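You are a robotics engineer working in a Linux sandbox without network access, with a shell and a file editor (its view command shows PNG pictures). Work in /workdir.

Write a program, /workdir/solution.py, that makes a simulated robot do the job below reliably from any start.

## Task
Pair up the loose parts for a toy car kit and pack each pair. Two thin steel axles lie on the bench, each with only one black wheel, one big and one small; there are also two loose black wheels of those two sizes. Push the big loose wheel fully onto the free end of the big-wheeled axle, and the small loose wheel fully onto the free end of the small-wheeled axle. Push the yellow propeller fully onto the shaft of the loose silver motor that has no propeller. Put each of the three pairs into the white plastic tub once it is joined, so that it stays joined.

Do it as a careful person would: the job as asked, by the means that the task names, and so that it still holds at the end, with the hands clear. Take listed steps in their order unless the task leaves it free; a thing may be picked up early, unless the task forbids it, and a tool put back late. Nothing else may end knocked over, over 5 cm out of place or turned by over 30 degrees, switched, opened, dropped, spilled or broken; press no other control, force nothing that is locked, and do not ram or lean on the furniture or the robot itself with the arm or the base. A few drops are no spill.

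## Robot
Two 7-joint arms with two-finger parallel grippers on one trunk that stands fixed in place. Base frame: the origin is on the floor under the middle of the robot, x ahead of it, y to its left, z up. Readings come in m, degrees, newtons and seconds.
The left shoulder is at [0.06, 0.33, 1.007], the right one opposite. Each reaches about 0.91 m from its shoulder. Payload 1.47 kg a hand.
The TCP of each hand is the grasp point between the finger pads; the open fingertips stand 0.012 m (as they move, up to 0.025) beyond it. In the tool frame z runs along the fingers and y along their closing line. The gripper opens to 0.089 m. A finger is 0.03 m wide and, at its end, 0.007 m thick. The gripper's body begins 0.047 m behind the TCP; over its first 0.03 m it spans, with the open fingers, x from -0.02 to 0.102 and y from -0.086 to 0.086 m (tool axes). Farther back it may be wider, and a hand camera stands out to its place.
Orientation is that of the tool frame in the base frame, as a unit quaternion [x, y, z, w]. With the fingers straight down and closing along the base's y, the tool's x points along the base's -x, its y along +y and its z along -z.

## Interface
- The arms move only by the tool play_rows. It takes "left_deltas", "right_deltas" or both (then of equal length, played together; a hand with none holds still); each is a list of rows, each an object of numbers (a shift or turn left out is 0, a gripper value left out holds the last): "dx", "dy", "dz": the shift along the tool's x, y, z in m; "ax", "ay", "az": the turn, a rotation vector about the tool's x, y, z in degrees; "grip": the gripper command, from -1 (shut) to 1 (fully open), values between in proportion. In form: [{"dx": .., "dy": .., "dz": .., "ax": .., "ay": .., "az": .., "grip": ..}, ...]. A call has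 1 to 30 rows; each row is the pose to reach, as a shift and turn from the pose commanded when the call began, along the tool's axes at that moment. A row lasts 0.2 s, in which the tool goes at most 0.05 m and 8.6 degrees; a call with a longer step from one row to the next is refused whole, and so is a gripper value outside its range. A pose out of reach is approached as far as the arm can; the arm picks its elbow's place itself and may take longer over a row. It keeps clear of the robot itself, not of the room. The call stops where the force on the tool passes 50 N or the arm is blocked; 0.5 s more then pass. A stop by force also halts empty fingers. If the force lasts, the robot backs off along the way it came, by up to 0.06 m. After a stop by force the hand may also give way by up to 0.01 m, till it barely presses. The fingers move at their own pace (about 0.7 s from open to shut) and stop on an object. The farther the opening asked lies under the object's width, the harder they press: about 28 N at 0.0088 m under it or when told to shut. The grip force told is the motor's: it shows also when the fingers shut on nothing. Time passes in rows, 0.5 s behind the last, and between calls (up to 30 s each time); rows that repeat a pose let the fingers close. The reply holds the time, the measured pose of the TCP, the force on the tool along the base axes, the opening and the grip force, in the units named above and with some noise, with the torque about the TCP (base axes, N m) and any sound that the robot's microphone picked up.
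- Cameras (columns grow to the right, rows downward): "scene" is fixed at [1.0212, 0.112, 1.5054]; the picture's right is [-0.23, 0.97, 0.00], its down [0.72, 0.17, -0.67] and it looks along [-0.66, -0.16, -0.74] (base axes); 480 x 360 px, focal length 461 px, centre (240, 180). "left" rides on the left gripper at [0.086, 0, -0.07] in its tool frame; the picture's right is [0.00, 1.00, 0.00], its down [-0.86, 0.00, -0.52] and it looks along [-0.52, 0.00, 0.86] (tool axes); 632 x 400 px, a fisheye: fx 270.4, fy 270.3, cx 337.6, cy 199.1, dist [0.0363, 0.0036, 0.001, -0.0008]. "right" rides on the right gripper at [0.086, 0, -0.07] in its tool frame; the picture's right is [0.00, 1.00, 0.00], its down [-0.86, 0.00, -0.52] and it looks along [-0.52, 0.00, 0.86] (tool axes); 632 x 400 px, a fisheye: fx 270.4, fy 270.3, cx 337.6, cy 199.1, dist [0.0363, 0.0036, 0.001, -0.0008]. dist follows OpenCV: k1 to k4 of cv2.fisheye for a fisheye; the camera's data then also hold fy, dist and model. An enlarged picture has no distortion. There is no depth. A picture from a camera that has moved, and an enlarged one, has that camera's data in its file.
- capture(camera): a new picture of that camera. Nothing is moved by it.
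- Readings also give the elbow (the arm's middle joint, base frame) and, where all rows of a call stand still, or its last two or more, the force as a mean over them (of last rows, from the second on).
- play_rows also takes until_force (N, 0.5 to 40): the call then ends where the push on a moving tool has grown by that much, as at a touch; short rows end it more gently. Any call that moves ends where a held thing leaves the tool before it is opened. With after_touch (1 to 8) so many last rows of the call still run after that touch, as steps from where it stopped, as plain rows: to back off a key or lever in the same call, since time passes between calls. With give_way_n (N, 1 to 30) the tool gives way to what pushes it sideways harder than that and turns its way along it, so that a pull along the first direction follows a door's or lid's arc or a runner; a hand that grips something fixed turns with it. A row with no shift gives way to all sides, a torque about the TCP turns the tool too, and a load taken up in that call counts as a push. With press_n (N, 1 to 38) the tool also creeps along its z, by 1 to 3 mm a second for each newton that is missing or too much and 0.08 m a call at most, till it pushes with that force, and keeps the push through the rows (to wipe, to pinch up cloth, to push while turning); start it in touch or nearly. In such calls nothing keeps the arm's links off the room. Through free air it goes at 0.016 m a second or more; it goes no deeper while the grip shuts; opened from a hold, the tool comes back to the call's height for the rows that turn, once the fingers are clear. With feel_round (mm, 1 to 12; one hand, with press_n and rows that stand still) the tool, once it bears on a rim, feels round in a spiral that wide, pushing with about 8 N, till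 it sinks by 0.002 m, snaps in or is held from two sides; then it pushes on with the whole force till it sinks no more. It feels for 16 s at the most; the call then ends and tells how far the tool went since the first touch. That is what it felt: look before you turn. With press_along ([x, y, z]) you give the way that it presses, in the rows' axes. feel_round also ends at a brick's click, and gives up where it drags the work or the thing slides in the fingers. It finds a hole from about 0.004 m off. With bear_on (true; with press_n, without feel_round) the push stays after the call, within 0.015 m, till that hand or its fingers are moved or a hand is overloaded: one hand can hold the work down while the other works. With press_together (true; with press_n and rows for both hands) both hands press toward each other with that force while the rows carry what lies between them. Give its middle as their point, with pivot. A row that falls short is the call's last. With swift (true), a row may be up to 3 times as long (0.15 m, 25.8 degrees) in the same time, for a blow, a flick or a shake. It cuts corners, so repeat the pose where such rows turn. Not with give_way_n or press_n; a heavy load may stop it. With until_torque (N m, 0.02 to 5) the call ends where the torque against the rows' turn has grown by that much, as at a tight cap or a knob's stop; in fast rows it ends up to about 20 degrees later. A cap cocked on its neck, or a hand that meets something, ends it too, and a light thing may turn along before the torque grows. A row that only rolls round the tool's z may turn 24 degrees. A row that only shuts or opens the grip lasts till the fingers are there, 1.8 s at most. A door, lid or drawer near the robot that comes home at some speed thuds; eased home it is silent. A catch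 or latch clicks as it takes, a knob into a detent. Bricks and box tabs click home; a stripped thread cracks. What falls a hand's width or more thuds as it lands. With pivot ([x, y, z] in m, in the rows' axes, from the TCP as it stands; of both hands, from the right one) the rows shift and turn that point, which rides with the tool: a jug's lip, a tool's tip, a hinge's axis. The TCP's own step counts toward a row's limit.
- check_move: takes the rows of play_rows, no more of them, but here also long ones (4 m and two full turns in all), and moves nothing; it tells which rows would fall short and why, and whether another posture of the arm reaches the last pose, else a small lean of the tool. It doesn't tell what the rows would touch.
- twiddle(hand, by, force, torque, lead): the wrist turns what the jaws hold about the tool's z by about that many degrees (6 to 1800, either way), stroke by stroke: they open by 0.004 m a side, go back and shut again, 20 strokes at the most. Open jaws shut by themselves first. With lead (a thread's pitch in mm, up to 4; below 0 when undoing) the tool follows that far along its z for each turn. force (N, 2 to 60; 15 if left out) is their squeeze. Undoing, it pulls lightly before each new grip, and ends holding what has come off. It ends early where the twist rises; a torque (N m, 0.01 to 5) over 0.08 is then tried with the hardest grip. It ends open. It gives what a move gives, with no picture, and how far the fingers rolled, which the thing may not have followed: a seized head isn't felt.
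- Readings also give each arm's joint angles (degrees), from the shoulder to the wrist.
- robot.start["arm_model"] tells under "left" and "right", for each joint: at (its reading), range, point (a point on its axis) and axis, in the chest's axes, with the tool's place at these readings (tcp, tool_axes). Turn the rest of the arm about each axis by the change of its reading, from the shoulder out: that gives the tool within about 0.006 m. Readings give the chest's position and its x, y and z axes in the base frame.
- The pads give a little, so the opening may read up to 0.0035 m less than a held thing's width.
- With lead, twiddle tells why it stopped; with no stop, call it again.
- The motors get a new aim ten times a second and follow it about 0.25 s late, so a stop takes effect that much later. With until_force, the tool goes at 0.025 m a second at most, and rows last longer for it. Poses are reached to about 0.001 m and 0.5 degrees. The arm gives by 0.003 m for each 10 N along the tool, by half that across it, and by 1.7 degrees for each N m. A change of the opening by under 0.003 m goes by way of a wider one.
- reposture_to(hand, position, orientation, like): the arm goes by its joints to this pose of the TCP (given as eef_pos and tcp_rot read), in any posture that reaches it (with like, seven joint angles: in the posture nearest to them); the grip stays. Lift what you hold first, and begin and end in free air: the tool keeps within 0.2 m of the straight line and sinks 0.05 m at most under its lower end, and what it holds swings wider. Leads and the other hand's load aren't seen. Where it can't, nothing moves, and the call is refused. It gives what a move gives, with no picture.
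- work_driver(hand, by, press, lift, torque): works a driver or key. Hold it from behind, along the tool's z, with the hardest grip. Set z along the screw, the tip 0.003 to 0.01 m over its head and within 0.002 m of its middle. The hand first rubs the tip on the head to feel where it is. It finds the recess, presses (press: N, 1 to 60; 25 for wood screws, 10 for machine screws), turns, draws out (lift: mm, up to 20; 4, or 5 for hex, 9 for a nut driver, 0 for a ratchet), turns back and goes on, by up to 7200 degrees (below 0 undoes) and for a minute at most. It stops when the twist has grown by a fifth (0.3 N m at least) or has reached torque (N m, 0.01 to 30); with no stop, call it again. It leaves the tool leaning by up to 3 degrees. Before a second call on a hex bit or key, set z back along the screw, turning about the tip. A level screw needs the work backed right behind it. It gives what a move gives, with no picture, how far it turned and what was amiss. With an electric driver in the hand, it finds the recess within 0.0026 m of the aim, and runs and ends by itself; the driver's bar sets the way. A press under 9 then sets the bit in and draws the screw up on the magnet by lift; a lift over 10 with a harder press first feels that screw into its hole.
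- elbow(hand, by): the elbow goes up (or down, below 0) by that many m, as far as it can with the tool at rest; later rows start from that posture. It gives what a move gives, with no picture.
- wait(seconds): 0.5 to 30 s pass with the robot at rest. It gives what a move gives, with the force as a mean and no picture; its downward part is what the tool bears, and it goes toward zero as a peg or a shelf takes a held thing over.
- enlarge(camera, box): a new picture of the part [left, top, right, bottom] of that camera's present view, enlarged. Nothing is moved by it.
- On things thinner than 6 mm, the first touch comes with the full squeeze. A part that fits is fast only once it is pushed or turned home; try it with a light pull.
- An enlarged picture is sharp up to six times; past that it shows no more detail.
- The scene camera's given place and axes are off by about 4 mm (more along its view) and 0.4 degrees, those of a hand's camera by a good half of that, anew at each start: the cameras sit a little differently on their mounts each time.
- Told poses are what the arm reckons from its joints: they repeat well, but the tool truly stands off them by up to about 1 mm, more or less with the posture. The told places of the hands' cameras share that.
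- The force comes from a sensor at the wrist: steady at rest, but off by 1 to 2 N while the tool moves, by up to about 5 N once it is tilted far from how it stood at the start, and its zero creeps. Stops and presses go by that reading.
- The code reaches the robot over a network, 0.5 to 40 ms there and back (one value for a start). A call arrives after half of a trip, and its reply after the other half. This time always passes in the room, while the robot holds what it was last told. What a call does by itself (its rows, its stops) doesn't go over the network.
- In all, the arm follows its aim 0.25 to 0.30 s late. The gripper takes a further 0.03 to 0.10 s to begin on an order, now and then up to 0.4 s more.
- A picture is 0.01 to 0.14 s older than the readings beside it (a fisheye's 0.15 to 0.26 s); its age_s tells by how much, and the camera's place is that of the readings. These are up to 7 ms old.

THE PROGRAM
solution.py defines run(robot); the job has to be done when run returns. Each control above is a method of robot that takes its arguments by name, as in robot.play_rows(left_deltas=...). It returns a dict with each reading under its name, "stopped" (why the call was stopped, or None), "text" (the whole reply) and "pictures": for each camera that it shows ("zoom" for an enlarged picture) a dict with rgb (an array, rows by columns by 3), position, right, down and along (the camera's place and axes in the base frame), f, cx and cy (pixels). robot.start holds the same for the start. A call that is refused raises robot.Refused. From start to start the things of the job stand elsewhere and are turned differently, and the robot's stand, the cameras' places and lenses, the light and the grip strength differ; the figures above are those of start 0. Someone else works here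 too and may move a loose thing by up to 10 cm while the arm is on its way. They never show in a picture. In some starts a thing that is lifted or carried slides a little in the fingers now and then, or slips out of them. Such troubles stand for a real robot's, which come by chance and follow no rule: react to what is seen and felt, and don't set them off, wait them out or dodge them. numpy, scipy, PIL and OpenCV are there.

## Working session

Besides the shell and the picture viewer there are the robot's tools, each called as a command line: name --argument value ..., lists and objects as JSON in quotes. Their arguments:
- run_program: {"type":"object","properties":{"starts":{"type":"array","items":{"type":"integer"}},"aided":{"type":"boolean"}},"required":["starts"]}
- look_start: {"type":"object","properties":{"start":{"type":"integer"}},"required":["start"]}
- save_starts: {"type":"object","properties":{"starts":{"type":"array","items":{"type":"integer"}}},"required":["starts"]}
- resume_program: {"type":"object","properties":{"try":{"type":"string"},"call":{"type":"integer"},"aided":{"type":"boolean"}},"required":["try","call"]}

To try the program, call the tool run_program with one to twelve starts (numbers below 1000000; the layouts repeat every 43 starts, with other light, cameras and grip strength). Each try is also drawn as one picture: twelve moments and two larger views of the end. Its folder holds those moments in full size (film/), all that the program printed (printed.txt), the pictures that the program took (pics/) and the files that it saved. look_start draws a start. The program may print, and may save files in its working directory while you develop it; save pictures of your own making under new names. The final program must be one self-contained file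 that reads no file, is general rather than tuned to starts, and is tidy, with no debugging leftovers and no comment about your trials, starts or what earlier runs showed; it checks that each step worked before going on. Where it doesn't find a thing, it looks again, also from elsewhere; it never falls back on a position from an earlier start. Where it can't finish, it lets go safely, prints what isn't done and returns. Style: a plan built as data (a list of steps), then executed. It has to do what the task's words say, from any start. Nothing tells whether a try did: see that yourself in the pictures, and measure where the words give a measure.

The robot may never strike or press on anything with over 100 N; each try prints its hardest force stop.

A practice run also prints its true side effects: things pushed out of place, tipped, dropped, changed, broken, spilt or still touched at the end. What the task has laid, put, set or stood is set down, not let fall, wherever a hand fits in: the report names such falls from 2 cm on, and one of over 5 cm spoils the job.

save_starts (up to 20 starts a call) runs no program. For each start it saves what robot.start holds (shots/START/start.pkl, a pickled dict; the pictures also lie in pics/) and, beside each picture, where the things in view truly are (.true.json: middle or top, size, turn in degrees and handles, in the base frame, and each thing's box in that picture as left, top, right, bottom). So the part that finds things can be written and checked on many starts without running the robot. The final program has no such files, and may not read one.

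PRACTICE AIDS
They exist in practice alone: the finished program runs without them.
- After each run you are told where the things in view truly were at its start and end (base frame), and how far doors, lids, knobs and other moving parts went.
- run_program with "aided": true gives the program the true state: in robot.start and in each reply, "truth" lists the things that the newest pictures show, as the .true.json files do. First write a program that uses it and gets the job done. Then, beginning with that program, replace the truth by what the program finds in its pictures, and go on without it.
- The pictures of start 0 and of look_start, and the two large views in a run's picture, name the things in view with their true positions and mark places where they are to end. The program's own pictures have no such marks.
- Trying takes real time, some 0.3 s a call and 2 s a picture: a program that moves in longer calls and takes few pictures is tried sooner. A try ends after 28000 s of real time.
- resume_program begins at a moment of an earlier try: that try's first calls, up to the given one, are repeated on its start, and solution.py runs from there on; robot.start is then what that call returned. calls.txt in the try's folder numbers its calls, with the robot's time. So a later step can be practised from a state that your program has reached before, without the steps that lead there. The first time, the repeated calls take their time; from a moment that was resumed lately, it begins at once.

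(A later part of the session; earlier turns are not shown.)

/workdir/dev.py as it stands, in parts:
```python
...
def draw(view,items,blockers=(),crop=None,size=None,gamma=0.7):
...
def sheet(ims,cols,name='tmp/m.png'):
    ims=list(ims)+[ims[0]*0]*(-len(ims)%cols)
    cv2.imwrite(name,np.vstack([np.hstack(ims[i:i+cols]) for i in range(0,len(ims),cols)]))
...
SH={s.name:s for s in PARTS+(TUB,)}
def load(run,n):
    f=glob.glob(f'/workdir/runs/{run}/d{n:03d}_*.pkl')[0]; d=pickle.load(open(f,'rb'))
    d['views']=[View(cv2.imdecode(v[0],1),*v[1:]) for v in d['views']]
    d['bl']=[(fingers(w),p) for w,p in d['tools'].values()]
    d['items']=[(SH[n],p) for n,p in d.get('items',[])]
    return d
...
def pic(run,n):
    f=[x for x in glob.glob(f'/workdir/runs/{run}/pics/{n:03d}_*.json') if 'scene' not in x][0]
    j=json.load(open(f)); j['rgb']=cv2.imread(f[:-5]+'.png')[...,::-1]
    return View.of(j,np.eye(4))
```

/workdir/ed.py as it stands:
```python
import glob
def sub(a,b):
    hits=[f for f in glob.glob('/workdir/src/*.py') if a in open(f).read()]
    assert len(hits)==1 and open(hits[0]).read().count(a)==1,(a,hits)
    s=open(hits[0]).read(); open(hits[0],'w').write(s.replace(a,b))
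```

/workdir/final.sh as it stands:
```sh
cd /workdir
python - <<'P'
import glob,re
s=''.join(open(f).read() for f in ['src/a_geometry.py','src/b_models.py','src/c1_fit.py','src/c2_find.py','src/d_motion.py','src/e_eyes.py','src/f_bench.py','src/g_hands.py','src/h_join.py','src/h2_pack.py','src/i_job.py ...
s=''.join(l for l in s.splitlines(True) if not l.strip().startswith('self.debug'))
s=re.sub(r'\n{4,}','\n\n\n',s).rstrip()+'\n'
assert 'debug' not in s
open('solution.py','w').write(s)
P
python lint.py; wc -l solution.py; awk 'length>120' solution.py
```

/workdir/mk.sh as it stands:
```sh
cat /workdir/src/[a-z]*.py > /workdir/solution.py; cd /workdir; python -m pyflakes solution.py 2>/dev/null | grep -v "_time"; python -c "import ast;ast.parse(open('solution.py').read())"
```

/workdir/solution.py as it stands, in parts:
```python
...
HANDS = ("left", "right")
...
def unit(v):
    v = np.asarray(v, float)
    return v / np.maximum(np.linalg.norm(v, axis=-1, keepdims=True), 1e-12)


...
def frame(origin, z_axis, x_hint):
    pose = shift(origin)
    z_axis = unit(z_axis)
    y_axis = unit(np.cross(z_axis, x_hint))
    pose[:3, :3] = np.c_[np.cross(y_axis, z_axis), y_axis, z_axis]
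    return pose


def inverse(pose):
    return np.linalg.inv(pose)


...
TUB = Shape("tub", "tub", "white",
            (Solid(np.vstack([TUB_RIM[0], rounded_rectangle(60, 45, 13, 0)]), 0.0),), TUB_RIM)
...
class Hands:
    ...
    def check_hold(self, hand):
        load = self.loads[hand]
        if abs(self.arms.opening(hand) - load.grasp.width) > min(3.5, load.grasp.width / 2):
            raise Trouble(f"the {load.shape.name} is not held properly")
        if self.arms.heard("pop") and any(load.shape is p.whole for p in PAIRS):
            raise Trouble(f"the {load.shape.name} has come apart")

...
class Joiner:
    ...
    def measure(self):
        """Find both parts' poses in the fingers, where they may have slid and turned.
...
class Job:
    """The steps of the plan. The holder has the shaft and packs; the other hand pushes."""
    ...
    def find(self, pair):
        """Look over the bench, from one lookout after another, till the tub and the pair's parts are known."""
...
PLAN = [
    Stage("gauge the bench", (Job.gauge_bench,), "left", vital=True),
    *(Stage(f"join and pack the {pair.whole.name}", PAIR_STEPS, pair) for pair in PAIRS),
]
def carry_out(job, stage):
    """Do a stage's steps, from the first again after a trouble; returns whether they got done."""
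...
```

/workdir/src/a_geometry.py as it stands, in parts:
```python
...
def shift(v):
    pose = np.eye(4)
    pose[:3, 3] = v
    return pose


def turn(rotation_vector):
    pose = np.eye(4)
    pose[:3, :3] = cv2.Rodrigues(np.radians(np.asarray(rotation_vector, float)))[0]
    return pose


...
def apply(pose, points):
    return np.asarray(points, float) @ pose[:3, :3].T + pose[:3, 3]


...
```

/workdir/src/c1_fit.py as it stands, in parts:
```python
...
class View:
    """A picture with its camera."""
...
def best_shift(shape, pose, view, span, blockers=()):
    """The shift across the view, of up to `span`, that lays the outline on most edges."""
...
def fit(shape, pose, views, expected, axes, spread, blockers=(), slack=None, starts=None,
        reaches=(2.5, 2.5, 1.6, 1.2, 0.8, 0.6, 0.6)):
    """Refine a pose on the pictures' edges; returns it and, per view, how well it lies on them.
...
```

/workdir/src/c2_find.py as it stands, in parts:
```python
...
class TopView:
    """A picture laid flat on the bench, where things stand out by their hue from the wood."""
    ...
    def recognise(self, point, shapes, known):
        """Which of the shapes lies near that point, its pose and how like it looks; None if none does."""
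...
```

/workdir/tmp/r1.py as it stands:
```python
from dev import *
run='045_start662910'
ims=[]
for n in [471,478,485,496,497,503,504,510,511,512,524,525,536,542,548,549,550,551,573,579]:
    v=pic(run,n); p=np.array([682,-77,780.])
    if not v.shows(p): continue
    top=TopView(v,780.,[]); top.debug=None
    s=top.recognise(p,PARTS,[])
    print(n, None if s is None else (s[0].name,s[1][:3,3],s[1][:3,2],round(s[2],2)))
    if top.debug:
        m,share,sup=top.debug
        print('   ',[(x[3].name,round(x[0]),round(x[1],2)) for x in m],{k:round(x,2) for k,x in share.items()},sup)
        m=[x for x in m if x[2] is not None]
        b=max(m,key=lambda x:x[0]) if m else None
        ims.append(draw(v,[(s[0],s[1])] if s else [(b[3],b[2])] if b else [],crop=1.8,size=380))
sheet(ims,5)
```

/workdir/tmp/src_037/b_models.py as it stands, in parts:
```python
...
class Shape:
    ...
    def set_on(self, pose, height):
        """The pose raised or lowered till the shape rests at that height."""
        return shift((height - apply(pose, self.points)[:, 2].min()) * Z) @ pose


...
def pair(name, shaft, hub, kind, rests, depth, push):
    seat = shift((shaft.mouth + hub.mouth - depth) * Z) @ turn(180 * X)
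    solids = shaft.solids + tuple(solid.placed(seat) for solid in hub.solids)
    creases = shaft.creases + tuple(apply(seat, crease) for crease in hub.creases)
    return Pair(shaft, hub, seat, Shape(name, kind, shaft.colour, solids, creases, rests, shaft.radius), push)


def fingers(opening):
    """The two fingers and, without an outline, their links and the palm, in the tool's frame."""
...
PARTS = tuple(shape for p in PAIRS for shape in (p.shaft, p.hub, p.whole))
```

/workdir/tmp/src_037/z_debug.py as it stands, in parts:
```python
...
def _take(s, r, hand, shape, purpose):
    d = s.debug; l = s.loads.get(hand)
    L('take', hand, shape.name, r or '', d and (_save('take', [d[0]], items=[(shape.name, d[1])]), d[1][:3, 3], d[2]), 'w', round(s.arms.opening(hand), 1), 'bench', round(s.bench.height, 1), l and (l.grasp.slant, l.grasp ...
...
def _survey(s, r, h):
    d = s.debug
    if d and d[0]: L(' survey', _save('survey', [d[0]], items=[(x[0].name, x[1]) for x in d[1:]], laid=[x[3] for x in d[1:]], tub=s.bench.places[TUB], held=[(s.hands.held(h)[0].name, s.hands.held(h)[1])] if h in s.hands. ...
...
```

```bash
cd /workdir && cat src/z_debug.py; cat > tmp/r2.py <<'E'
from dev import *
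run='045_start662910'
W=SH['motor with propeller']
can=W.solids[0].points; blades=np.vstack([s.points for s in W.solids[3:]])
for roll in range(0,121,10):
    t=min(np.arange(55,91,.5),key=lambda t:abs(apply(turn(t*Y)@turn(roll*Z),can)[:,2].min()-apply(turn(t*Y)@turn(roll*Z),blades)[:,2].min()))
    print(roll,t,W.set_on(turn(t*Y)@turn(roll*Z),0)[2,3].round(1))
views=[pic(run,n) for n in (471,478,485,536,542,573,579)]
res=[]
for yaw in (114,124,134):
  for roll in (0,20,100):
    p=W.set_on(shift((682,-77,0))@turn(yaw*Z)@turn(67*Y)@turn(roll*Z),780)
    st=[best_shift(W,p,v,8) for v in views]
    q,s=fit(W,p,views,p,np.eye(4),(5,5,5,10,10,10),slack=[2*np.eye(3)]*len(views),starts=st,reaches=(4,4,3,2.5,2.5,1.6,1.2,.8,.6))
    res.append((s.mean(),q,s))
s,q,ss=max(res,key=lambda r:r[0]); print(ss,q[:3,3],Rotation.from_matrix(q[:3,:3]).as_euler('ZYZ',degrees=True))
E
python - < tmp/r2.py
```

```text
# ---- development harness
import pickle, time as _time, traceback
np.set_printoptions(precision=2, suppress=True, linewidth=200)
_log = open('log.txt', 'w'); _S = {'n': 0}
def _t(): return _S['arms'].state['time'] if 'arms' in _S else 0
def L(*a): print(f'[{_t():.0f}]', *a, file=_log, flush=True)
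def _slim(v): return (cv2.imencode('.png', v.rgb)[1], v.pose, v.focal, v.centre, v.fisheye)
def _save(tag, views, **k):
    _S['n'] += 1; a = _S['arms']
    pickle.dump(dict(views=[_slim(v) for v in views], tools={h: (a.opening(h), a.pose(h)) for h in HANDS}, **k), open(f"d{_S['n']:03d}_{tag}.pkl", 'wb'))
    return f"d{_S['n']:03d}"
def _wrap(cls, name, after):
    f = getattr(cls, name)
    def g(self, *a, **k):
        self.debug = None; r = 'RAISED'
        try:
            r = f(self, *a, **k); return r
        finally:
            try: after(self, r, *a, **k)
            except Exception: L('harness', traceback.format_exc())
    setattr(cls, name, g)
def _truth(name):
    key = {'big loose wheel': 'big pull-off wheel', 'small loose wheel': 'small pull-off wheel', 'big-wheeled axle': 'big wheel set', 'small-wheeled axle': 'small wheel set', 'motor': 'can motor', 'propeller': 'yellow propeller', 'tub': 'tub for flat batteries'}.get(name)
    return _S.get('truth', {}).get(key)
def _note(reply):
    if 'truth' in reply: _S['truth'] = {t['name']: t for t in reply['truth']}
def _init(self, r, robot): _S['arms'] = self
_wrap(Arms, '__init__', _init)
def _call(self, r, control, **k):
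    _note(self.state)
    if r and 'as was asked' not in r or self.state.get('heard'): L('   call', control, r, self.state.get('heard'))
_wrap(Arms, 'call', _call)
_wrap(Eyes, 'calibrate', lambda s, r, h: L('cal', h, s.mount_error.get(h, np.eye(4))[:3, 3], s.debug[3]))
def _rec(s, r, point, shapes, known):
    r = {r[0]: r[1]} if isinstance(r, tuple) else {}
    m = sorted(s.debug[0], key=lambda m: -m[0])[:2] if s.debug else []
    L(' see', _save('see', [s.view], point=point, height=s.height, known=[(k.name, p) for k, p in known], items=[(k.name, p) for k, p in r.items()]), point[:2].round(), [(k.name, p[:3, 3].round(1), p[:3, 2]) for k, p in r.items()], s.debug and s.debug[2], [(x[3].name[:9], int(x[0]), round(float(x[1]), 2)) for x in m])
_wrap(TopView, 'recognise', _rec)
_wrap(Bench, 'examine_tub', lambda s, r, h, g, b=(): L(' tub', _save('tub', [s.debug[0]], items=[('tub', s.debug[1])]), r, s.debug[1][:3, 3], round(roll_of(s.debug[1]), 1), s.debug[2]))
def _take(s, r, hand, shape, purpose):
    d = s.debug; l = s.loads.get(hand)
    L('take', hand, shape.name, r or '', d and (_save('take', [d[0]], items=[(shape.name, d[1])]), d[1][:3, 3], d[2]), 'w', round(s.arms.opening(hand), 1), 'bench', round(s.bench.height, 1), l and (l.grasp.slant, l.grasp.tool[:2, 0], l.pose[:3, 3]))
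_wrap(Hands, 'take', _take)
_wrap(Hands, 'descend', lambda s, r, h, tool, g: r and L(' descend', tool[:3, 3], tool[:3, 2], tool[:3, 0], g.opening, 'stop', s.arms.pose(h)[:3, 3], s.arms.force(h), s.arms.state[h + '_ft_torque']))
_wrap(Hands, 'touch_bench', lambda s, r, h: L('bench', r or '', s.bench.height, s.arms.pose(h)[:3, 3]))
_wrap(Hands, 'set_down', lambda s, r, hand, *a: L('set down', hand, r or '', s.arms.pose(hand)[:3, 3]))
_wrap(Joiner, 'meet', lambda s, r, p: L('meet', r or '', s.tip()[:3, 3]))
def _meas(s, r):
    d = s.debug
    L(' measure', _save('meas', d[0], items=[(x[1].name, x[2]) for x in d[1:]], before={x[0]: (x[1].name, x[5]) for x in d[1:]}), 'hole', s.hole(), *[f'| {x[3]} n{x[4]} {x[6][:3,3]} {x[6][:3,2]}' for x in d[1:]])
_wrap(Joiner, 'measure', _meas)
_wrap(Joiner, 'inspect', lambda s, r: L(' inspect', _save('insp', [s.debug[0]], items=[(s.pair.hub.name, s.debug[1])]), s.debug[2]))
_nudge = Joiner.nudge
def _n(self, step, **how):
    r = _nudge(self, step, **how)
    if how.get('touch') == self.pair.push: L(' probe', r, self.hole(), self.arms.sounds)
    return r
Joiner.nudge = _n
_wrap(Joiner, 'press_home', lambda s, r, z: L(' press', r, [(round(float(f), 1), round(float(h[2]), 1)) for f, h, _ in s.debug or []], s.arms.sounds))
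_wrap(Packer, 'lay_in', lambda s, r, h: L('pack', r or '', isinstance(s.debug, tuple) and ('plan z', round(s.debug[0][2, 3], 1), 'stop z', round(s.debug[1][2, 3], 1), 'spare', round(s.debug[3], 1), 'lean', round(angle_between(s.debug[0][:3, 2], -Z)), 'in tub', apply(s.debug[2], list(s.contents)[-1].middle))))
def _survey(s, r, h):
    d = s.debug
    if d and d[0]: L(' survey', _save('survey', [d[0]], items=[(x[0].name, x[1]) for x in d[1:]], laid=[x[3] for x in d[1:]], tub=s.bench.places[TUB], held=[(s.hands.held(h)[0].name, s.hands.held(h)[1])] if h in s.hands.loads else []), *[f'| {x[2]} n{x[4]} {apply(inverse(s.bench.places[TUB]) @ x[1], x[0].middle)}' for x in d[1:]])
_wrap(Packer, 'survey', _survey)
_ya = Packer.yellow_area
def _y(self, v):
    r = _ya(self, v); L(' yellow', r); return r
Packer.yellow_area = _y
def _find(s, r, p):
    L('middle', s.middle); cv2.imwrite('bare.png', s.bench.bare.astype('u1') * 255)
_wrap(Job, 'find', _find)
PLAN[1:] = [Stage(x.goal, (Job.find,) + x.steps[1:], x.subject) for x in PLAN[1:]]
import sys
_ca = Job.clear_away
def _clear(self):
    if sys.exc_info()[1] is not None and not isinstance(sys.exc_info()[1], Trouble): print('BUG', traceback.format_exc())
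    _ca(self)
Job.clear_away = _clear
_T0 = Trouble.__init__
def _tr(self, m): _T0(self, m); L('TROUBLE', m, [f.name for f in traceback.extract_stack()[-12:-1] if f.name != 'g'][-5:])
Trouble.__init__ = _tr
ATTEMPTS = 8
0 66.5 19.8
10 66.5 19.9
20 67.5 19.8
30 69.0 19.3
40 72.0 18.8
50 75.0 17.9
60 79.0 16.9
70 76.5 17.6
80 73.0 18.4
90 70.0 19.1
100 68.0 19.5
110 67.5 19.8
120 66.5 19.8
[0.88 0.76 0.89 0.79 0.82 0.8  0.67] [684.89 -78.83 796.56] [133.18  67.94  -7.54]
```

```bash
cd /workdir && nproc && ls runs/*/d*_see.pkl | wc -l && ls runs/*/d*_see.pkl | cut -c6-8 | uniq -c | tr '\n' ' ' && cat > tmp/r3.py <<'E'
import os; os.environ['OMP_NUM_THREADS']='1'; os.environ['OPENBLAS_NUM_THREADS']='1'
from dev import *
import multiprocessing as mp
cv2.setNumThreads(1)
def one(f):
    d=pickle.load(open(f,'rb'))
    try:
        v=[View(cv2.imdecode(v[0],1),*v[1:]) for v in d['views']][0]
        bl=[(fingers(w),p) for w,p in d['tools'].values()]
        known=[(SH[n],p) for n,p in d['known']]
    except Exception as e: return f,'skip',0
    t=time.process_time(); top=TopView(v,d['height'],bl); s=top.recognise(d['point'],PARTS,known)
    return f,(None if s is None else (s[0].name,s[1],s[2])),time.process_time()-t
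fs=[f for f in sorted(glob.glob('runs/*/d*_see.pkl')) if int(f[5:8])>=24]
t=time.time()
with mp.get_context('fork').Pool(os.cpu_count()) as p: R=p.map(one,fs,4)
pickle.dump(R,open(sys.argv[1],'wb')); print(len(R),time.time()-t,np.mean([r[2] for r in R]),max(r[2] for r in R))
E
timeout 570 python - tmp/see_before.pkl < tmp/r3.py
```

```text
2
1577
     14 014      94 015      60 016     175 019     375 021     193 024     154 025     100 028      16 029       3 030     155 032      10 033      22 034      16 035     190 036 859 126.16281294822693 0.25272737540162965 0.9537009490000017
```

```bash
cd /workdir && cat > tmp/e.py <<'E'
from ed import sub
sub('''PAIRS = (
    pair("big''','''# A motor with its propeller on rests on two blades, or on the tip of one.
BLADE_RESTS = tuple((tilt, 15 * k, 360) for k, tilt in enumerate((67, 67, 69, 73, 79, 75, 70, 68)))
PAIRS = (
    pair("big''')
sub('"motor", ((79, 180, 360),), 8.5','"motor", BLADE_RESTS, 8.5')
E
python - < tmp/e.py && python - < tmp/r1.py && timeout 500 python - tmp/see_after.pkl < tmp/r3.py && cat > tmp/r4.py <<'E'
import pickle,numpy as np
A=pickle.load(open('tmp/see_before.pkl','rb'));B=pickle.load(open('tmp/see_after.pkl','rb'))
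from collections import Counter
nm=lambda r: r if r is None or r=='skip' else r[0]
print(Counter((nm(a[1]),nm(b[1])) for a,b in zip(A,B)))
for a,b in zip(A,B):
    if nm(a[1])!=nm(b[1]) or nm(a[1])=='motor with propeller': print(a[0],*[(nm(r),round(float(r[2]),2),r[1][:3,3].round(1).tolist()) if r else None for r in (a[1],b[1])])
E
python tmp/r4.py
```

```text
471 None
    [('propeller', 1244, np.float32(0.59))] {'yellow': np.float64(0.73), 'black': np.float64(0.04), 'silver': np.float64(0.13)} None
478 ('motor with propeller', array([684.05, -77.41, 800.24]), array([-0.63,  0.68,  0.38]), np.float64(0.71))
    [('motor with propeller', 1525, np.float32(0.92))] {'yellow': np.float64(0.54), 'black': np.float64(0.01), 'silver': np.float64(0.4)} [0.77]
485 ('motor with propeller', array([682.85, -77.48, 795.58]), array([-0.63,  0.68,  0.38]), np.float64(0.83))
    [('motor with propeller', 1771, np.float32(0.94))] {'yellow': np.float64(0.72), 'black': np.float64(0.02), 'silver': np.float64(0.18)} [0.88]
496 ('motor with propeller', array([685.79, -79.71, 795.56]), array([-0.63,  0.68,  0.38]), np.float64(0.76))
    [('motor with propeller', 1675, np.float32(0.93))] {'yellow': np.float64(0.69), 'black': np.float64(0.02), 'silver': np.float64(0.23)} [0.82]
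503 ('motor with propeller', array([685.2 , -77.69, 798.96]), array([-0.64,  0.67,  0.38]), np.float64(0.73))
    [('propeller', 1088, np.float32(0.71)), ('motor with propeller', 1479, np.float32(0.94))] {'yellow': np.float64(0.56), 'black': np.float64(0.03), 'silver': np.float64(0.36)} [0.78]
536 ('motor with propeller', array([685.16, -78.92, 796.17]), array([-0.63,  0.68,  0.38]), np.float64(0.77))
    [('motor with propeller', 1781, np.float32(0.95))] {'yellow': np.float64(0.68), 'black': np.float64(0.02), 'silver': np.float64(0.26)} [0.8]
542 ('motor with propeller', array([686.85, -77.82, 798.34]), array([-0.63,  0.68,  0.37]), np.float64(0.77))
    [('motor with propeller', 1899, np.float32(0.95))] {'yellow': np.float64(0.72), 'black': np.float64(0.04), 'silver': np.float64(0.19)} [0.81]
573 ('motor with propeller', array([683.36, -77.72, 796.36]), array([-0.64,  0.67,  0.38]), np.float64(0.75))
    [('motor with propeller', 1298, np.float32(0.92))] {'yellow': np.float64(0.54), 'black': np.float64(0.02), 'silver': np.float64(0.41)} [0.81]
579 ('motor with propeller', array([685.24, -80.98, 799.59]), array([-0.64,  0.67,  0.38]), np.float64(0.64))
    [('motor with propeller', 1117, np.float32(0.91))] {'yellow': np.float64(0.44), 'black': np.float64(0.03), 'silver': np.float64(0.5)} [0.7]
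859 177.62431406974792 0.38425937746332933 1.5942886740000013
Counter({('skip', 'skip'): 447, ('propeller', 'propeller'): 97, ('motor', 'motor'): 94, ('small-wheeled axle', 'small-wheeled axle'): 43, ('big loose wheel', 'big loose wheel'): 42, ('small loose wheel', 'small loose wheel'): 42, ('big-wheeled axle', 'big-wheeled axle'): 42, (None, None): 31, ('motor with propeller', 'motor with propeller'): 21})
runs/029_start33/d002_see.pkl ('motor with propeller', 0.81, [618.7, -208.5, 798.1]) ('motor with propeller', 0.8, [618.7, -208.5, 798.1])
runs/029_start33/d003_see.pkl ('motor with propeller', 0.74, [616.8, -207.9, 797.3]) ('motor with propeller', 0.75, [616.7, -208.0, 796.9])
runs/029_start33/d006_see.pkl ('motor with propeller', 0.81, [618.4, -208.9, 797.8]) ('motor with propeller', 0.81, [618.4, -208.9, 797.8])
runs/029_start33/d007_see.pkl ('motor with propeller', 0.75, [615.9, -207.7, 797.3]) ('motor with propeller', 0.71, [615.9, -207.7, 797.4])
runs/029_start33/d010_see.pkl ('motor with propeller', 0.81, [618.5, -208.6, 797.8]) ('motor with propeller', 0.81, [618.5, -208.6, 797.8])
runs/029_start33/d011_see.pkl ('motor with propeller', 0.74, [616.1, -207.9, 797.4]) ('motor with propeller', 0.74, [616.1, -207.9, 797.4])
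runs/029_start33/d014_see.pkl ('motor with propeller', 0.81, [618.4, -208.6, 798.1]) ('motor with propeller', 0.81, [618.4, -208.6, 798.1])
runs/029_start33/d015_see.pkl ('motor with propeller', 0.73, [616.1, -207.7, 797.1]) ('motor with propeller', 0.7, [616.1, -207.7, 797.2])
runs/029_start33/d018_see.pkl ('motor with propeller', 0.81, [618.5, -208.5, 798.0]) ('motor with propeller', 0.82, [618.5, -208.5, 798.0])
runs/029_start33/d019_see.pkl ('motor with propeller', 0.67, [617.4, -207.8, 797.1]) ('motor with propeller', 0.67, [617.5, -207.8, 797.2])
runs/029_start33/d021_see.pkl ('motor with propeller', 0.81, [618.6, -208.3, 798.1]) ('motor with propeller', 0.81, [618.6, -208.4, 798.0])
runs/029_start33/d022_see.pkl ('motor with propeller', 0.73, [616.2, -207.7, 797.1]) ('motor with propeller', 0.7, [616.2, -207.6, 797.2])
runs/029_start33/d025_see.pkl ('motor with propeller', 0.81, [618.5, -208.5, 798.1]) ('motor with propeller', 0.81, [618.5, -208.5, 798.1])
runs/029_start33/d026_see.pkl ('motor with propeller', 0.75, [616.6, -207.5, 797.6]) ('motor with propeller', 0.74, [616.6, -207.6, 797.6])
runs/029_start33/d029_see.pkl ('motor with propeller', 0.81, [618.5, -208.6, 797.9]) ('motor with propeller', 0.81, [618.5, -208.6, 797.9])
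runs/029_start33/d030_see.pkl ('motor with propeller', 0.73, [616.3, -207.8, 797.3]) ('motor with propeller', 0.73, [616.3, -207.8, 797.3])
runs/030_start33/d002_see.pkl ('motor with propeller', 0.79, [618.1, -209.3, 798.1]) ('motor with propeller', 0.79, [618.1, -209.3, 798.1])
runs/030_start33/d003_see.pkl ('motor with propeller', 0.68, [615.2, -209.2, 795.0]) ('motor with propeller', 0.68, [615.1, -209.3, 794.9])
runs/030_start33/d004_see.pkl ('motor with propeller', 0.68, [578.3, -2.1, 795.0]) ('motor with propeller', 0.68, [578.3, -2.1, 795.0])
runs/032_start35/d031_see.pkl ('motor with propeller', 0.75, [650.4, -48.3, 797.5]) ('motor with propeller', 0.76, [650.4, -48.3, 797.5])
runs/032_start35/d034_see.pkl ('motor with propeller', 0.67, [649.6, -47.1, 795.9]) ('motor with propeller', 0.66, [649.6, -47.1, 795.9])
```

View /workdir/tmp/m.png

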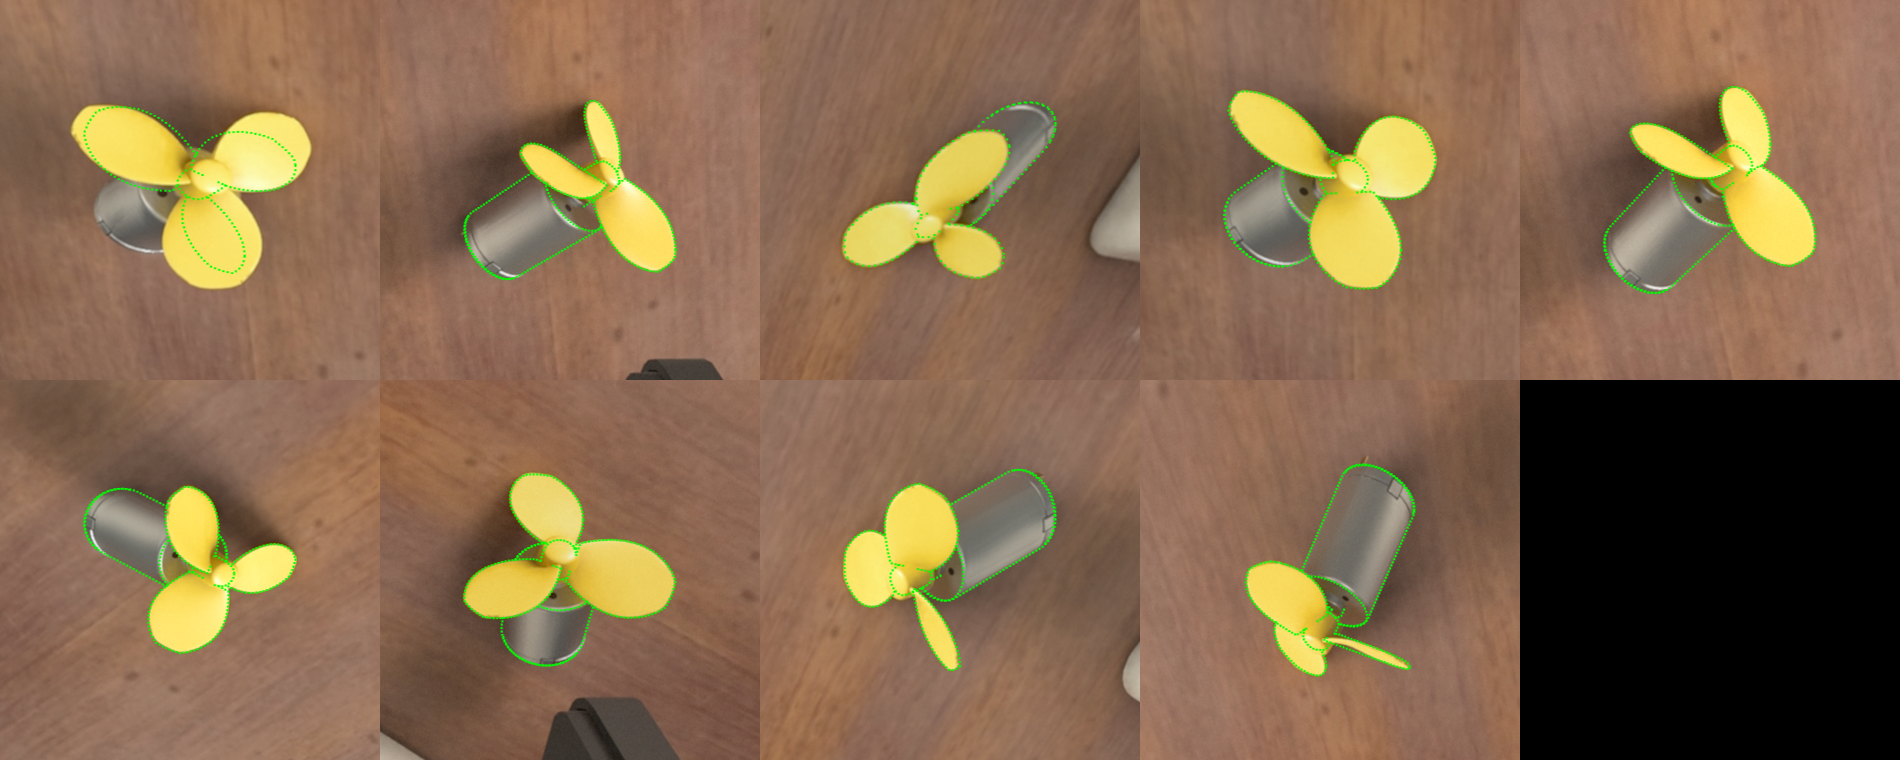

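```bash
cd /workdir && cat > tmp/e.py <<'E'
from ed import sub
sub('if share[shape.colour] > 0.15]','if share[shape.colour] > 0.08]')
E
python - < tmp/e.py && python - < tmp/r1.py | head -2 && timeout 500 python - tmp/see_after.pkl < tmp/r3.py && python tmp/r4.py | head -1; sh final.sh
```

```text
471 ('motor with propeller', array([685.42, -80.2 , 795.08]), array([-0.63,  0.68,  0.38]), np.float64(0.81))
    [('motor', 1111, np.float32(0.71)), ('motor with propeller', 1914, np.float32(0.93))] {'yellow': np.float64(0.73), 'black': np.float64(0.04), 'silver': np.float64(0.13)} [0.87]
859 208.65425515174866 0.45409898159487816 1.7739751000000012
Counter({('skip', 'skip'): 447, ('propeller', 'propeller'): 97, ('motor', 'motor'): 94, ('small-wheeled axle', 'small-wheeled axle'): 43, ('big loose wheel', 'big loose wheel'): 42, ('small loose wheel', 'small loose wheel'): 42, ('big-wheeled axle', 'big-wheeled axle'): 42, (None, None): 31, ('motor with propeller', 'motor with propeller'): 21})
unused landing {'pose'}
unused set_down {'pose'}
unused top []
unused attrs set()
1663 solution.py
```

run_program --starts '[662910]'

```text
start 662910: the program ran to its end; ended at 616 s after 400 calls; force stops 0; side effects: none; picture: runs/046_start662910/film.png
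truly, at the start (base frame, m): big wheel set middle [0.648, 0.1, 0.798], turned -90.0 degrees; tub for flat batteries middle [0.693, -0.225, 0.815], turned -97.0 degrees; small wheel set middle [0.697, -0.1, 0.794], turned -90.0 degrees; can motor middle [0.687, 0.22, 0.794], turned -90.0 degrees; big pull-off wheel middle [0.59, -0.02, 0.785], turned -90.0 degrees
truly, at the end (base frame, m): big wheel set middle [0.675, -0.22, 0.8], turned -9.0 degrees; tub for flat batteries middle [0.693, -0.225, 0.815], turned -97.0 degrees; small wheel set middle [0.708, -0.219, 0.796], turned -8.0 degrees; can motor middle [0.697, -0.22, 0.813], turned -148.0 degrees; yellow propeller middle [0.67, -0.22, 0.815], turned 81.0 degrees; big pull-off wheel middle [0.68, -0.186, 0.8], turned -9.0 degrees; small pull-off wheel middle [0.712, -0.185, 0.796], turned -8.0 degrees
truly, parts that move: front car wheels turns from 0 (shut) to 360 (open) degrees: -0.1 at the start, -0.1 to -0.1 on the way, -0.1 at the end; rear car wheels turns from 0 (shut) to 360 (open) degrees: -0.1 at the start, -0.1 to -0.1 on the way, -0.1 at the end; pink car propeller turns from 0 (shut) to 360 (open) degrees: -0 at the start, -0 to -0 on the way, -0 at the end; battery test key slides from 0 (shut) to 3 (open) mm: -0 at the start, -0 to -0 on the way, -0 at the end; red switch rocker turns from -12 (shut) to 12 (open) degrees: -12 at the start, -12 to -12 on the way, -12 at the end; kitchen scale tare button slides from 0 (shut) to 2 (open) mm: -0 at the start, -0 to -0 on the way, -0 at the end; wired switch rocker turns from -12 (shut) to 12 (open) degrees: -12 at the start, -12 to -12 on the way, -12 at the end
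join and pack the motor with propeller: stopped in row 22 (left hand): the held thing left the tool; the commanded pose is now the measured one
join and pack the motor with propeller: the propeller cannot be made out in the fingers
All three pairs are joined and lie in the tub.
```

```bash
cd /workdir && grep -A1 "over the tub" runs/*/printed.txt | cut -c1-150; sed -n 385,425p runs/045_start662910/calls.txt | tr '\n' ';'; echo; sed -n 1,119p src/h_join.py; ls runs/046_start662910/pics | grep -v json | tail -62 | tr '\n' ' '
```

```text
runs/031_start33/printed.txt:The motor with propeller slipped out of the fingers over the tub.
runs/031_start33/printed.txt-packed ['thud']
--
runs/037_start1014/printed.txt:The motor with propeller slipped out of the fingers over the tub.
runs/037_start1014/printed.txt-join and pack the motor with propeller: the motor with propeller does not show in the tub
--
runs/037_start1042/printed.txt:The motor with propeller slipped out of the fingers over the tub.
runs/037_start1042/printed.txt-join and pack the motor with propeller: the motor with propeller does not show in the tub
--
runs/045_start662910/printed.txt:The motor with propeller slipped out of the fingers over the tub.
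runs/045_start662910/printed.txt-join and pack the motor with propeller: the motor with propeller does not show in the tub
--
runs/045_start662910/printed.txt:The motor with propeller slipped out of the fingers over the tub.
runs/045_start662910/printed.txt-join and pack the motor with propeller: the motor with propeller does not show in the tub
385 570.1 s reposture_to;386 570.9 s play_rows;387 572.5 s reposture_to;388 573.3 s play_rows;389 573.3 s capture;390 574.2 s enlarge;391 575.9 s reposture_to;392 576.6 s play_rows;393 581.1 s reposture_to;394 581.9 s play_rows;395 581.9 s enlarge;396 583.5 s play_rows;397 584.7 s play_rows;398 584.7 s enlarge;399 589.7 s play_rows;400 590.6 s play_rows;401 591.5 s play_rows;402 592.7 s play_rows;403 594.8 s play_rows;404 597.0 s play_rows;405 598.5 s play_rows;406 599.4 s play_rows;407 600.1 s play_rows;408 601.4 s reposture_to;409 602.7 s play_rows;410 602.7 s enlarge;411 602.8 s enlarge;412 606.9 s reposture_to;413 607.7 s play_rows;414 607.7 s enlarge;415 607.8 s enlarge;416 609.4 s play_rows;417 612.2 s reposture_to;418 612.9 s play_rows;419 613.7 s play_rows;420 614.4 s play_rows;421 616.2 s reposture_to;422 617.0 s play_rows;423 617.0 s capture;424 617.8 s enlarge;425 619.6 s reposture_to;
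# ------------------------------------------------------------------- joining

LOOK_GAP = 26.0   # from the shaft's tip to the hole, at which both cameras see both parts
SLANT = 35.0      # of the shaft over the level
PLAY = (4, 2, 5, 1, 6, 1)   # how far a part may be off in the fingers, along and about the tool's axes
ROUNDS, PROBES = 5, 4   # looks, and pushes after each look
ENTERED = 3.5     # travel past the hole's entrance from which the shaft counts as inside
OVERRUN = 11.0    # more travel than any hole takes: a part has given way in the fingers
RUB = 2.6         # half a stroke of the hand while the hole is felt for; the arms give, so the part moves less


class Joiner:
    """Pushes the part in one hand onto the shaft in the other."""

    def __init__(self, hands, pair, holder):
        self.hands, self.arms, self.eyes = hands, hands.arms, hands.eyes
        self.pair, self.holder, self.pusher = pair, holder, OTHER[holder]
        self.camera_side = X   # where the pusher's camera stands from the shaft

    def aimed(self, hand, mouth, direction, tool_axis, toward):
        """The tool's pose that puts its load's mouth there, facing that way, with a tool axis rolled `toward`."""
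        load = self.hands.loads[hand]
        own = frame(apply(load.pose, load.shape.mouth * Z), load.pose[:3, 2], tool_axis)
        return frame(mouth, direction, toward) @ inverse(own)

    def tip(self):
        """A frame at the shaft's tip, z along the shaft."""
        shape, pose = self.hands.held(self.holder)
        return frame(apply(pose, shape.mouth * Z), pose[:3, 2], X)

    def hole(self):
        """Where the hole's entrance is, in the tip's frame."""
        shape, pose = self.hands.held(self.pusher)
        return apply(inverse(self.tip()) @ pose, shape.mouth * Z)

    def facing(self, offset):
        """The pusher's pose with the hole at that offset from the tip."""
        tip = self.tip()
        return self.aimed(self.pusher, apply(tip, offset), -tip[:3, 2], X, self.camera_side)

    def meet(self, point):
        """Bring the parts face to face, low over the bench near the point."""
        axis = apply(turn(SIDE[self.pusher] * SLANT * X), SIDE[self.pusher] * Y)
        tools = {self.holder: self.aimed(self.holder, np.zeros(3), axis, Z, -Z)}
        across = unit(np.cross(apply(tools[self.holder], self.eyes.lens[self.holder].eye), axis))
        self.camera_side = np.sign(across[0]) * across + 0.5 * X
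        tools[self.pusher] = self.aimed(self.pusher, np.zeros(3), -axis, X, self.camera_side)
        bulk = np.vstack([apply(tool, self.hands.bulk(hand)) for hand, tool in tools.items()])
        relief = self.hands.bench.relief(25)
        spots = [point * (X + Y) + (x, y, 0) for x in range(-100, 101, 25) for y in range(-50, 151, 25)]
        spots = [spot + (lift_needed(relief, bulk + spot) + 22) * Z for spot in spots]
        for spot in sorted(spots, key=lambda s: s[2] + np.linalg.norm((s - point)[:2]) / 6):
            if all(self.arms.reaches(hand, shift(spot + along * axis) @ tool)
                   for hand, tool in tools.items() for along in (-20, 70)):
                self.hands.carry(self.holder, shift(spot) @ tools[self.holder])
                self.hands.carry(self.pusher, self.facing(70 * Z))
                return
        raise Trouble("there is no place where both hands can meet")

    def measure(self):
        """Find both parts' poses in the fingers, where they may have slid and turned.

        Each camera is trusted only across the plane through itself and the shaft. Its own
        error is then the same for both parts and drops out of their offset.
        """
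        tip = self.tip()
        views = [self.eyes.close(hand, apply(tip, 4 * Z), 92) for hand in (self.holder, self.pusher)]
        rays = unit([view.eye - tip[:3, 3] for view in views])
        across = unit(np.cross(rays, tip[:3, 2]))
        slack = [np.eye(3) - 0.99 * np.outer(a, a) + 2 * np.outer(ray, ray) for a, ray in zip(across, rays)]
        self.debug = [views]
        for hand in (self.pusher, self.holder):
            self.hands.check_hold(hand)
            tool, (shape, expected) = self.arms.pose(hand), self.hands.held(hand)
            blockers = [*self.eyes.blockers(), self.hands.held(OTHER[hand])]
            fits = []
            for pivot, lead in itertools.product((0, 8, -8, 18, -18), (None, *views)):
                guess = turned(expected, pivot * tool[:3, 1])
                if lead:
                    guess = shift(best_shift(shape, guess, lead, 14, blockers)) @ guess
                    guess, _ = fit(shape, guess, [lead], expected, tool, PLAY, blockers)
                starts = [best_shift(shape, guess, view, 4 if lead else 8, blockers) for view in views]
                fits.append(fit(shape, guess, views, expected, tool, PLAY, blockers, slack, starts))
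                if min(fits[-1][1]) > 0.67:
                    break
            pose, support = max(fits, key=lambda result: np.prod(result[1]))
            self.debug.append((hand, shape, pose, support, len(fits), inverse(tool) @ expected, inverse(tool) @ pose))
            if min(support) < 0.45:
                raise Trouble(f"the {shape.name} cannot be made out in the fingers")
            self.hands.loads[hand].pose = inverse(tool) @ pose

    def line_up(self):
        for _ in range(5):
            self.arms.glide(self.pusher, self.facing(LOOK_GAP * Z), pace=12, rest=4)
            self.measure()
            if near(self.arms.pose(self.pusher), self.facing(LOOK_GAP * Z), 2.5, 2.5):
                return

    def nudge(self, step, **how):
        """Move the pusher by a step given in the tip's frame."""
        goal = shift(self.tip()[:3, :3] @ step) @ self.arms.pose(self.pusher)
        return self.arms.glide(self.pusher, goal, **how)

    def rub(self):
        """Stroke the part lightly to and fro over the shaft's tip, in a star, so that the tip drops into the hole."""
        centre = -self.hole() * (X + Y)
        corners = [np.zeros(3), *(centre + RUB * level(k * 1080 / 7) - 0.2 * k * Z for k in range(7))]
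        steps = [a + (b - a) * t / 3 for a, b in itertools.pairwise(corners) for t in (1, 2, 3)] + [centre - 1.4 * Z]
        axes, start = self.tip()[:3, :3], self.arms.pose(self.pusher)
        self.arms.follow(self.pusher, [shift(axes @ step) @ start for step in steps])

    def probe(self):
        """Push lightly, feeling for the hole after each miss; returns whether the part is on."""
        self.arms.glide(self.pusher, self.facing(7 * Z), pace=6, rest=3)
        slack_reading = self.tension()
        self.arms.sounds.clear()
        for _ in range(PROBES):
            if self.hole()[2] < 4:
                self.rub()
051_zoom.png 065_zoom.png 069_zoom.png 082_zoom.png 083_zoom.png 095_zoom.png 104_zoom.png 115_zoom.png 116_zoom.png 122_zoom.png 126_zoom.png 137_zoom.png 141_zoom.png 152_zoom.png 153_zoom.png 155_zoom.png 156_zoom.png 168_zoom.png 178_zoom.png 179_zoom.png 191_zoom.png 192_zoom.png 197_zoom.png 201_zoom.png 217_zoom.png 220_zoom.png 240_left.png 241_zoom.png 242_zoom.png 247_right.png 248_zoom.png 254_zoom.png 257_zoom.png 279_left.png 280_zoom.png 285_right.png 290_zoom.png 294_zoom.png 310_zoom.png 315_zoom.png 327_zoom.png 330_zoom.png 343_zoom.png 344_zoom.png 364_left.png 365_zoom.png 366_zoom.png 371_right.png 372_zoom.png 377_zoom.png 380_zoom.png 391_zoom.png 394_zoom.png 406_zoom.png 407_zoom.png 409_zoom.png 410_zoom.png 423_zoom.png 431_zoom.png 432_zoom.png 443_zoom.png 444_zoom.png 
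```

```bash
cd /workdir && cat > strip.py <<'E'
from PIL import Image, ImageDraw
import glob,sys
run,cols,S=sys.argv[1],int(sys.argv[2]),int(sys.argv[3]); ns=list(map(int,sys.argv[4:]))
m=Image.new('RGB',(S*cols,S*-(-len(ns)//cols)))
for i,n in enumerate(ns):
    f=glob.glob(f'runs/{run}/pics/{n:03d}_*.png')[0]
    im=Image.open(f).convert('RGB'); im.thumbnail((S,S)); ImageDraw.Draw(im).text((3,3),str(n),fill=(0,255,0))
    m.paste(im,(S*(i%cols),S*(i//cols)))
m.save('tmp/m.png')
E
python strip.py 046_start662910 5 300 241 254 280 290 294 310 315 343 344 365
```

```text
(no output)
```

View /workdir/tmp/m.png

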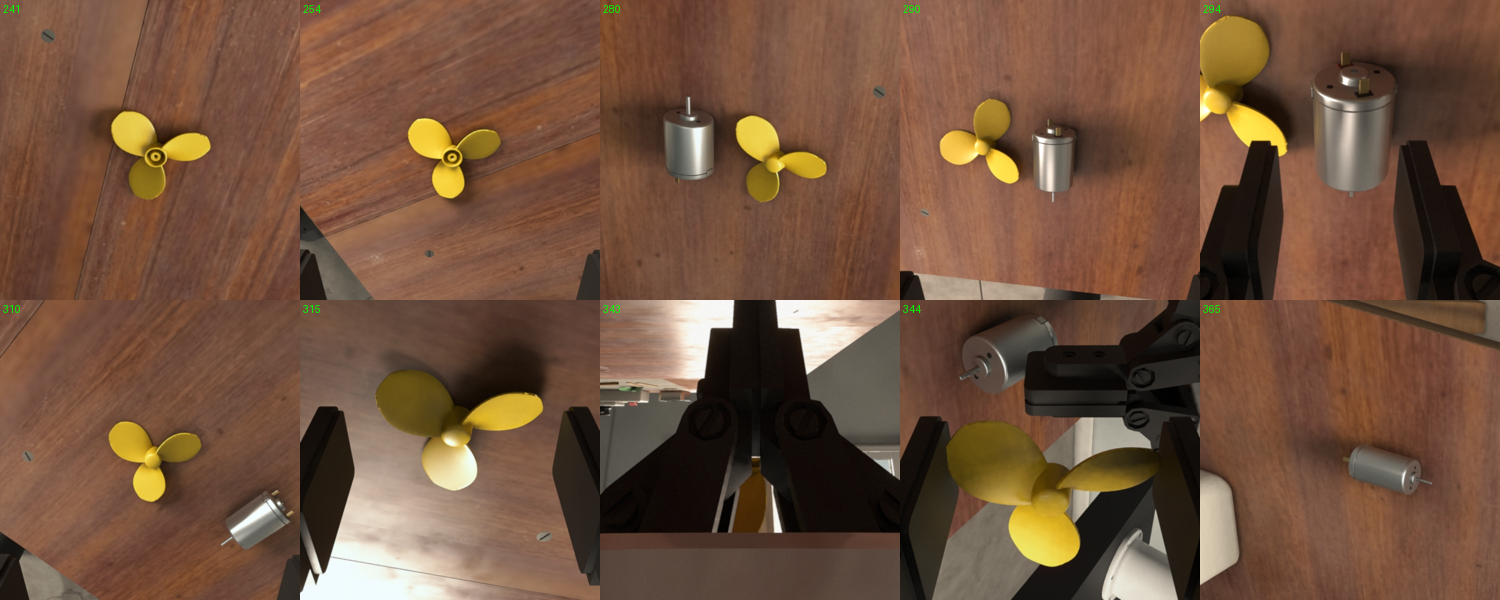

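```bash
cd /workdir && cat > tmp/e.py <<'E'
from ed import sub
sub('''            self.hands.check_hold(hand)
            tool, (shape, expected) =''','''            tool, (shape, expected) =''')
sub('''pace=12, rest=4)
            self.measure()''','''pace=12, rest=4)
            for hand in HANDS:
                self.hands.check_hold(hand)
            self.measure()''')
E
python - < tmp/e.py && sh mk.sh && cat >> solution.py <<'E'

def run(robot):
    job = Job(robot)
    job.bench.height = 790
    carry_out(job, PLAN[0])
    job.find(PAIRS[2])
    for p, a, b in ((PAIRS[0], (677, -219, 800), (681, -185, 800)), (PAIRS[1], (713, -221, 796), (717, -187, 796))):
        d = unit(np.subtract(b, a))
        job.packer.contents[p.whole] = inverse(job.bench.places[TUB]) @ frame(b - 63.5 * d, d, Z)
    print(carry_out(job, PLAN[3]))
E
```

```text
(no output)
```

resume_program --try "045_start662910" --call 420

```text
start 662910: the program ran to its end; ended at 732 s after 84 calls; force stops 0; side effects: none; picture: runs/047_start662910/film.png
truly, at the start (base frame, m): big wheel set middle [0.648, 0.1, 0.798], turned -90.0 degrees; tub for flat batteries middle [0.693, -0.225, 0.815], turned -97.0 degrees; small wheel set middle [0.697, -0.1, 0.794], turned -90.0 degrees; can motor middle [0.687, 0.22, 0.794], turned -90.0 degrees; big pull-off wheel middle [0.59, -0.02, 0.785], turned -90.0 degrees
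truly, at the end (base frame, m): big wheel set middle [0.688, -0.222, 0.8], turned -7.0 degrees; tub for flat batteries middle [0.693, -0.225, 0.815], turned -97.0 degrees; small wheel set middle [0.722, -0.223, 0.796], turned -8.0 degrees; can motor middle [0.699, -0.221, 0.813], turned 25.0 degrees; yellow propeller middle [0.674, -0.213, 0.819], turned -93.0 degrees; big pull-off wheel middle [0.692, -0.187, 0.8], turned -7.0 degrees; small pull-off wheel middle [0.726, -0.189, 0.796], turned -8.0 degrees
truly, parts that move: front car wheels turns from 0 (shut) to 360 (open) degrees: -0.1 at the start, -0.1 to -0.1 on the way, -0.1 at the end; rear car wheels turns from 0 (shut) to 360 (open) degrees: -0.1 at the start, -0.1 to -0.1 on the way, -0.1 at the end; pink car propeller turns from 0 (shut) to 360 (open) degrees: -0 at the start, -0 to -0 on the way, -0 at the end; kitchen scale tare button slides from 0 (shut) to 2 (open) mm: -0 at the start, -0 to -0 on the way, -0 at the end; vice screw bar turns from 0 (shut) to 200 (open) degrees: 0 at the start, 0 to 0 on the way, 0 at the end; glue gun trigger turns from 0 (shut) to 26 (open) degrees: -0 at the start, -0 to -0 on the way, -0 at the end; battery test key slides from 0 (shut) to 3 (open) mm: -0 at the start, -0 to -0 on the way, -0 at the end; red switch rocker turns from -12 (shut) to 12 (open) degrees: -12 at the start, -12 to -12 on the way, -12 at the end
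join and pack the motor with propeller: the fingers met something on the way down
True
```

```bash
cd /workdir && sh final.sh >/dev/null; cut -c1-260 runs/047_start662910/log.txt; cat > tmp/r5.py <<'E'
from dev import *
ims=[]
for f in sorted(glob.glob('runs/047_start662910/d*_take.pkl')+glob.glob('runs/047_start662910/d*_survey.pkl')):
    d=load('047_start662910',int(f.split('/')[-1][1:4])); ims.append(draw(d['views'][0],d['items'],d['bl'],size=380))
sheet(ims,len(ims))
E
python - < tmp/r5.py
```

```text
[638] bench  779.4902304712766 [574.2 304.4 804.7]
[643] cal left [ 2.33  0.57 -5.86] [0.68]
[644]  see d001 [692. -86.] [('motor with propeller', array([684.1, -80.7, 799.7]), array([-0.63,  0.68,  0.38]))] [0.88] [('motor wit', 1936, 0.92), ('motor', 1118, 0.71)]
[652] cal right [-0.01 -1.84 -3.11] [0.72]
[653]  tub d002 True [ 695.01 -224.4   780.2 ] 83.0 [0.69]
[658] middle [620.   0.   0.]
[658] middle [620.   0.   0.]
[663]  see d003 [684. -81.] [('motor with propeller', array([684.8, -78.9, 798.8]), array([-0.65,  0.63,  0.43]))] [0.63] [('motor wit', 1276, 0.92), ('big loose', 576, 0.71)]
[668] TROUBLE the fingers met something on the way down ['run', 'carry_out', 'pick_up', 'take', 'descend']
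[668]  descend [685.05 -79.34 813.07] [ 0.  0. -1.] [ 0.71 -0.7   0.  ] 43.4 stop [685.3 -78.6 854. ] [ 0.   0.  -0.2] [0.0, 0.01, 0.0]
[668] take right motor with propeller RAISED None w 43.2 bench 779.5 None
[681]  see d004 [ 662. -102.] [('motor with propeller', array([666. , -94.5, 797.8]), array([-0.91,  0.38,  0.16]))] [0.82] [('motor wit', 1867, 0.95)]
[689]  tub d005 True [ 694.86 -224.21  780.3 ] 83.0 [0.69]
[692] middle [650.   0.   0.]
[697]  see d006 [666. -95.] [('motor with propeller', array([666.6, -94.3, 795.4]), array([-0.91,  0.37,  0.18]))] [0.75] [('motor wit', 1230, 0.95), ('big loose', 601, 0.72)]
[708] take right motor with propeller  None w 27.7 bench 779.5 (6, array([ 0.92, -0.38]), array([ 0.11,  0.  , 12.91]))
[712]  tub d007 True [ 693.68 -225.3   780.26] 83.0 [0.83]
[712]  survey d008 | [0.78] n1 [ 6.62 16.65 21.29] | [0.72] n1 [  8.68 -19.88  18.79]
[726] pack  ('plan z', np.float64(839.7), 'stop z', np.float64(839.8), 'spare', 0.0, 'lean', 0, 'in tub', array([ 5.92,  2.11, 48.35]))
[728]  tub d009 True [ 693.93 -224.81  780.15] 83.0 [0.75]
[728]  yellow 249.75
[728]  survey d010 | [0.62] n7 [ 5.42  4.89 21.42] | [0.66] n1 [  8.51 -28.47  18.65]
```

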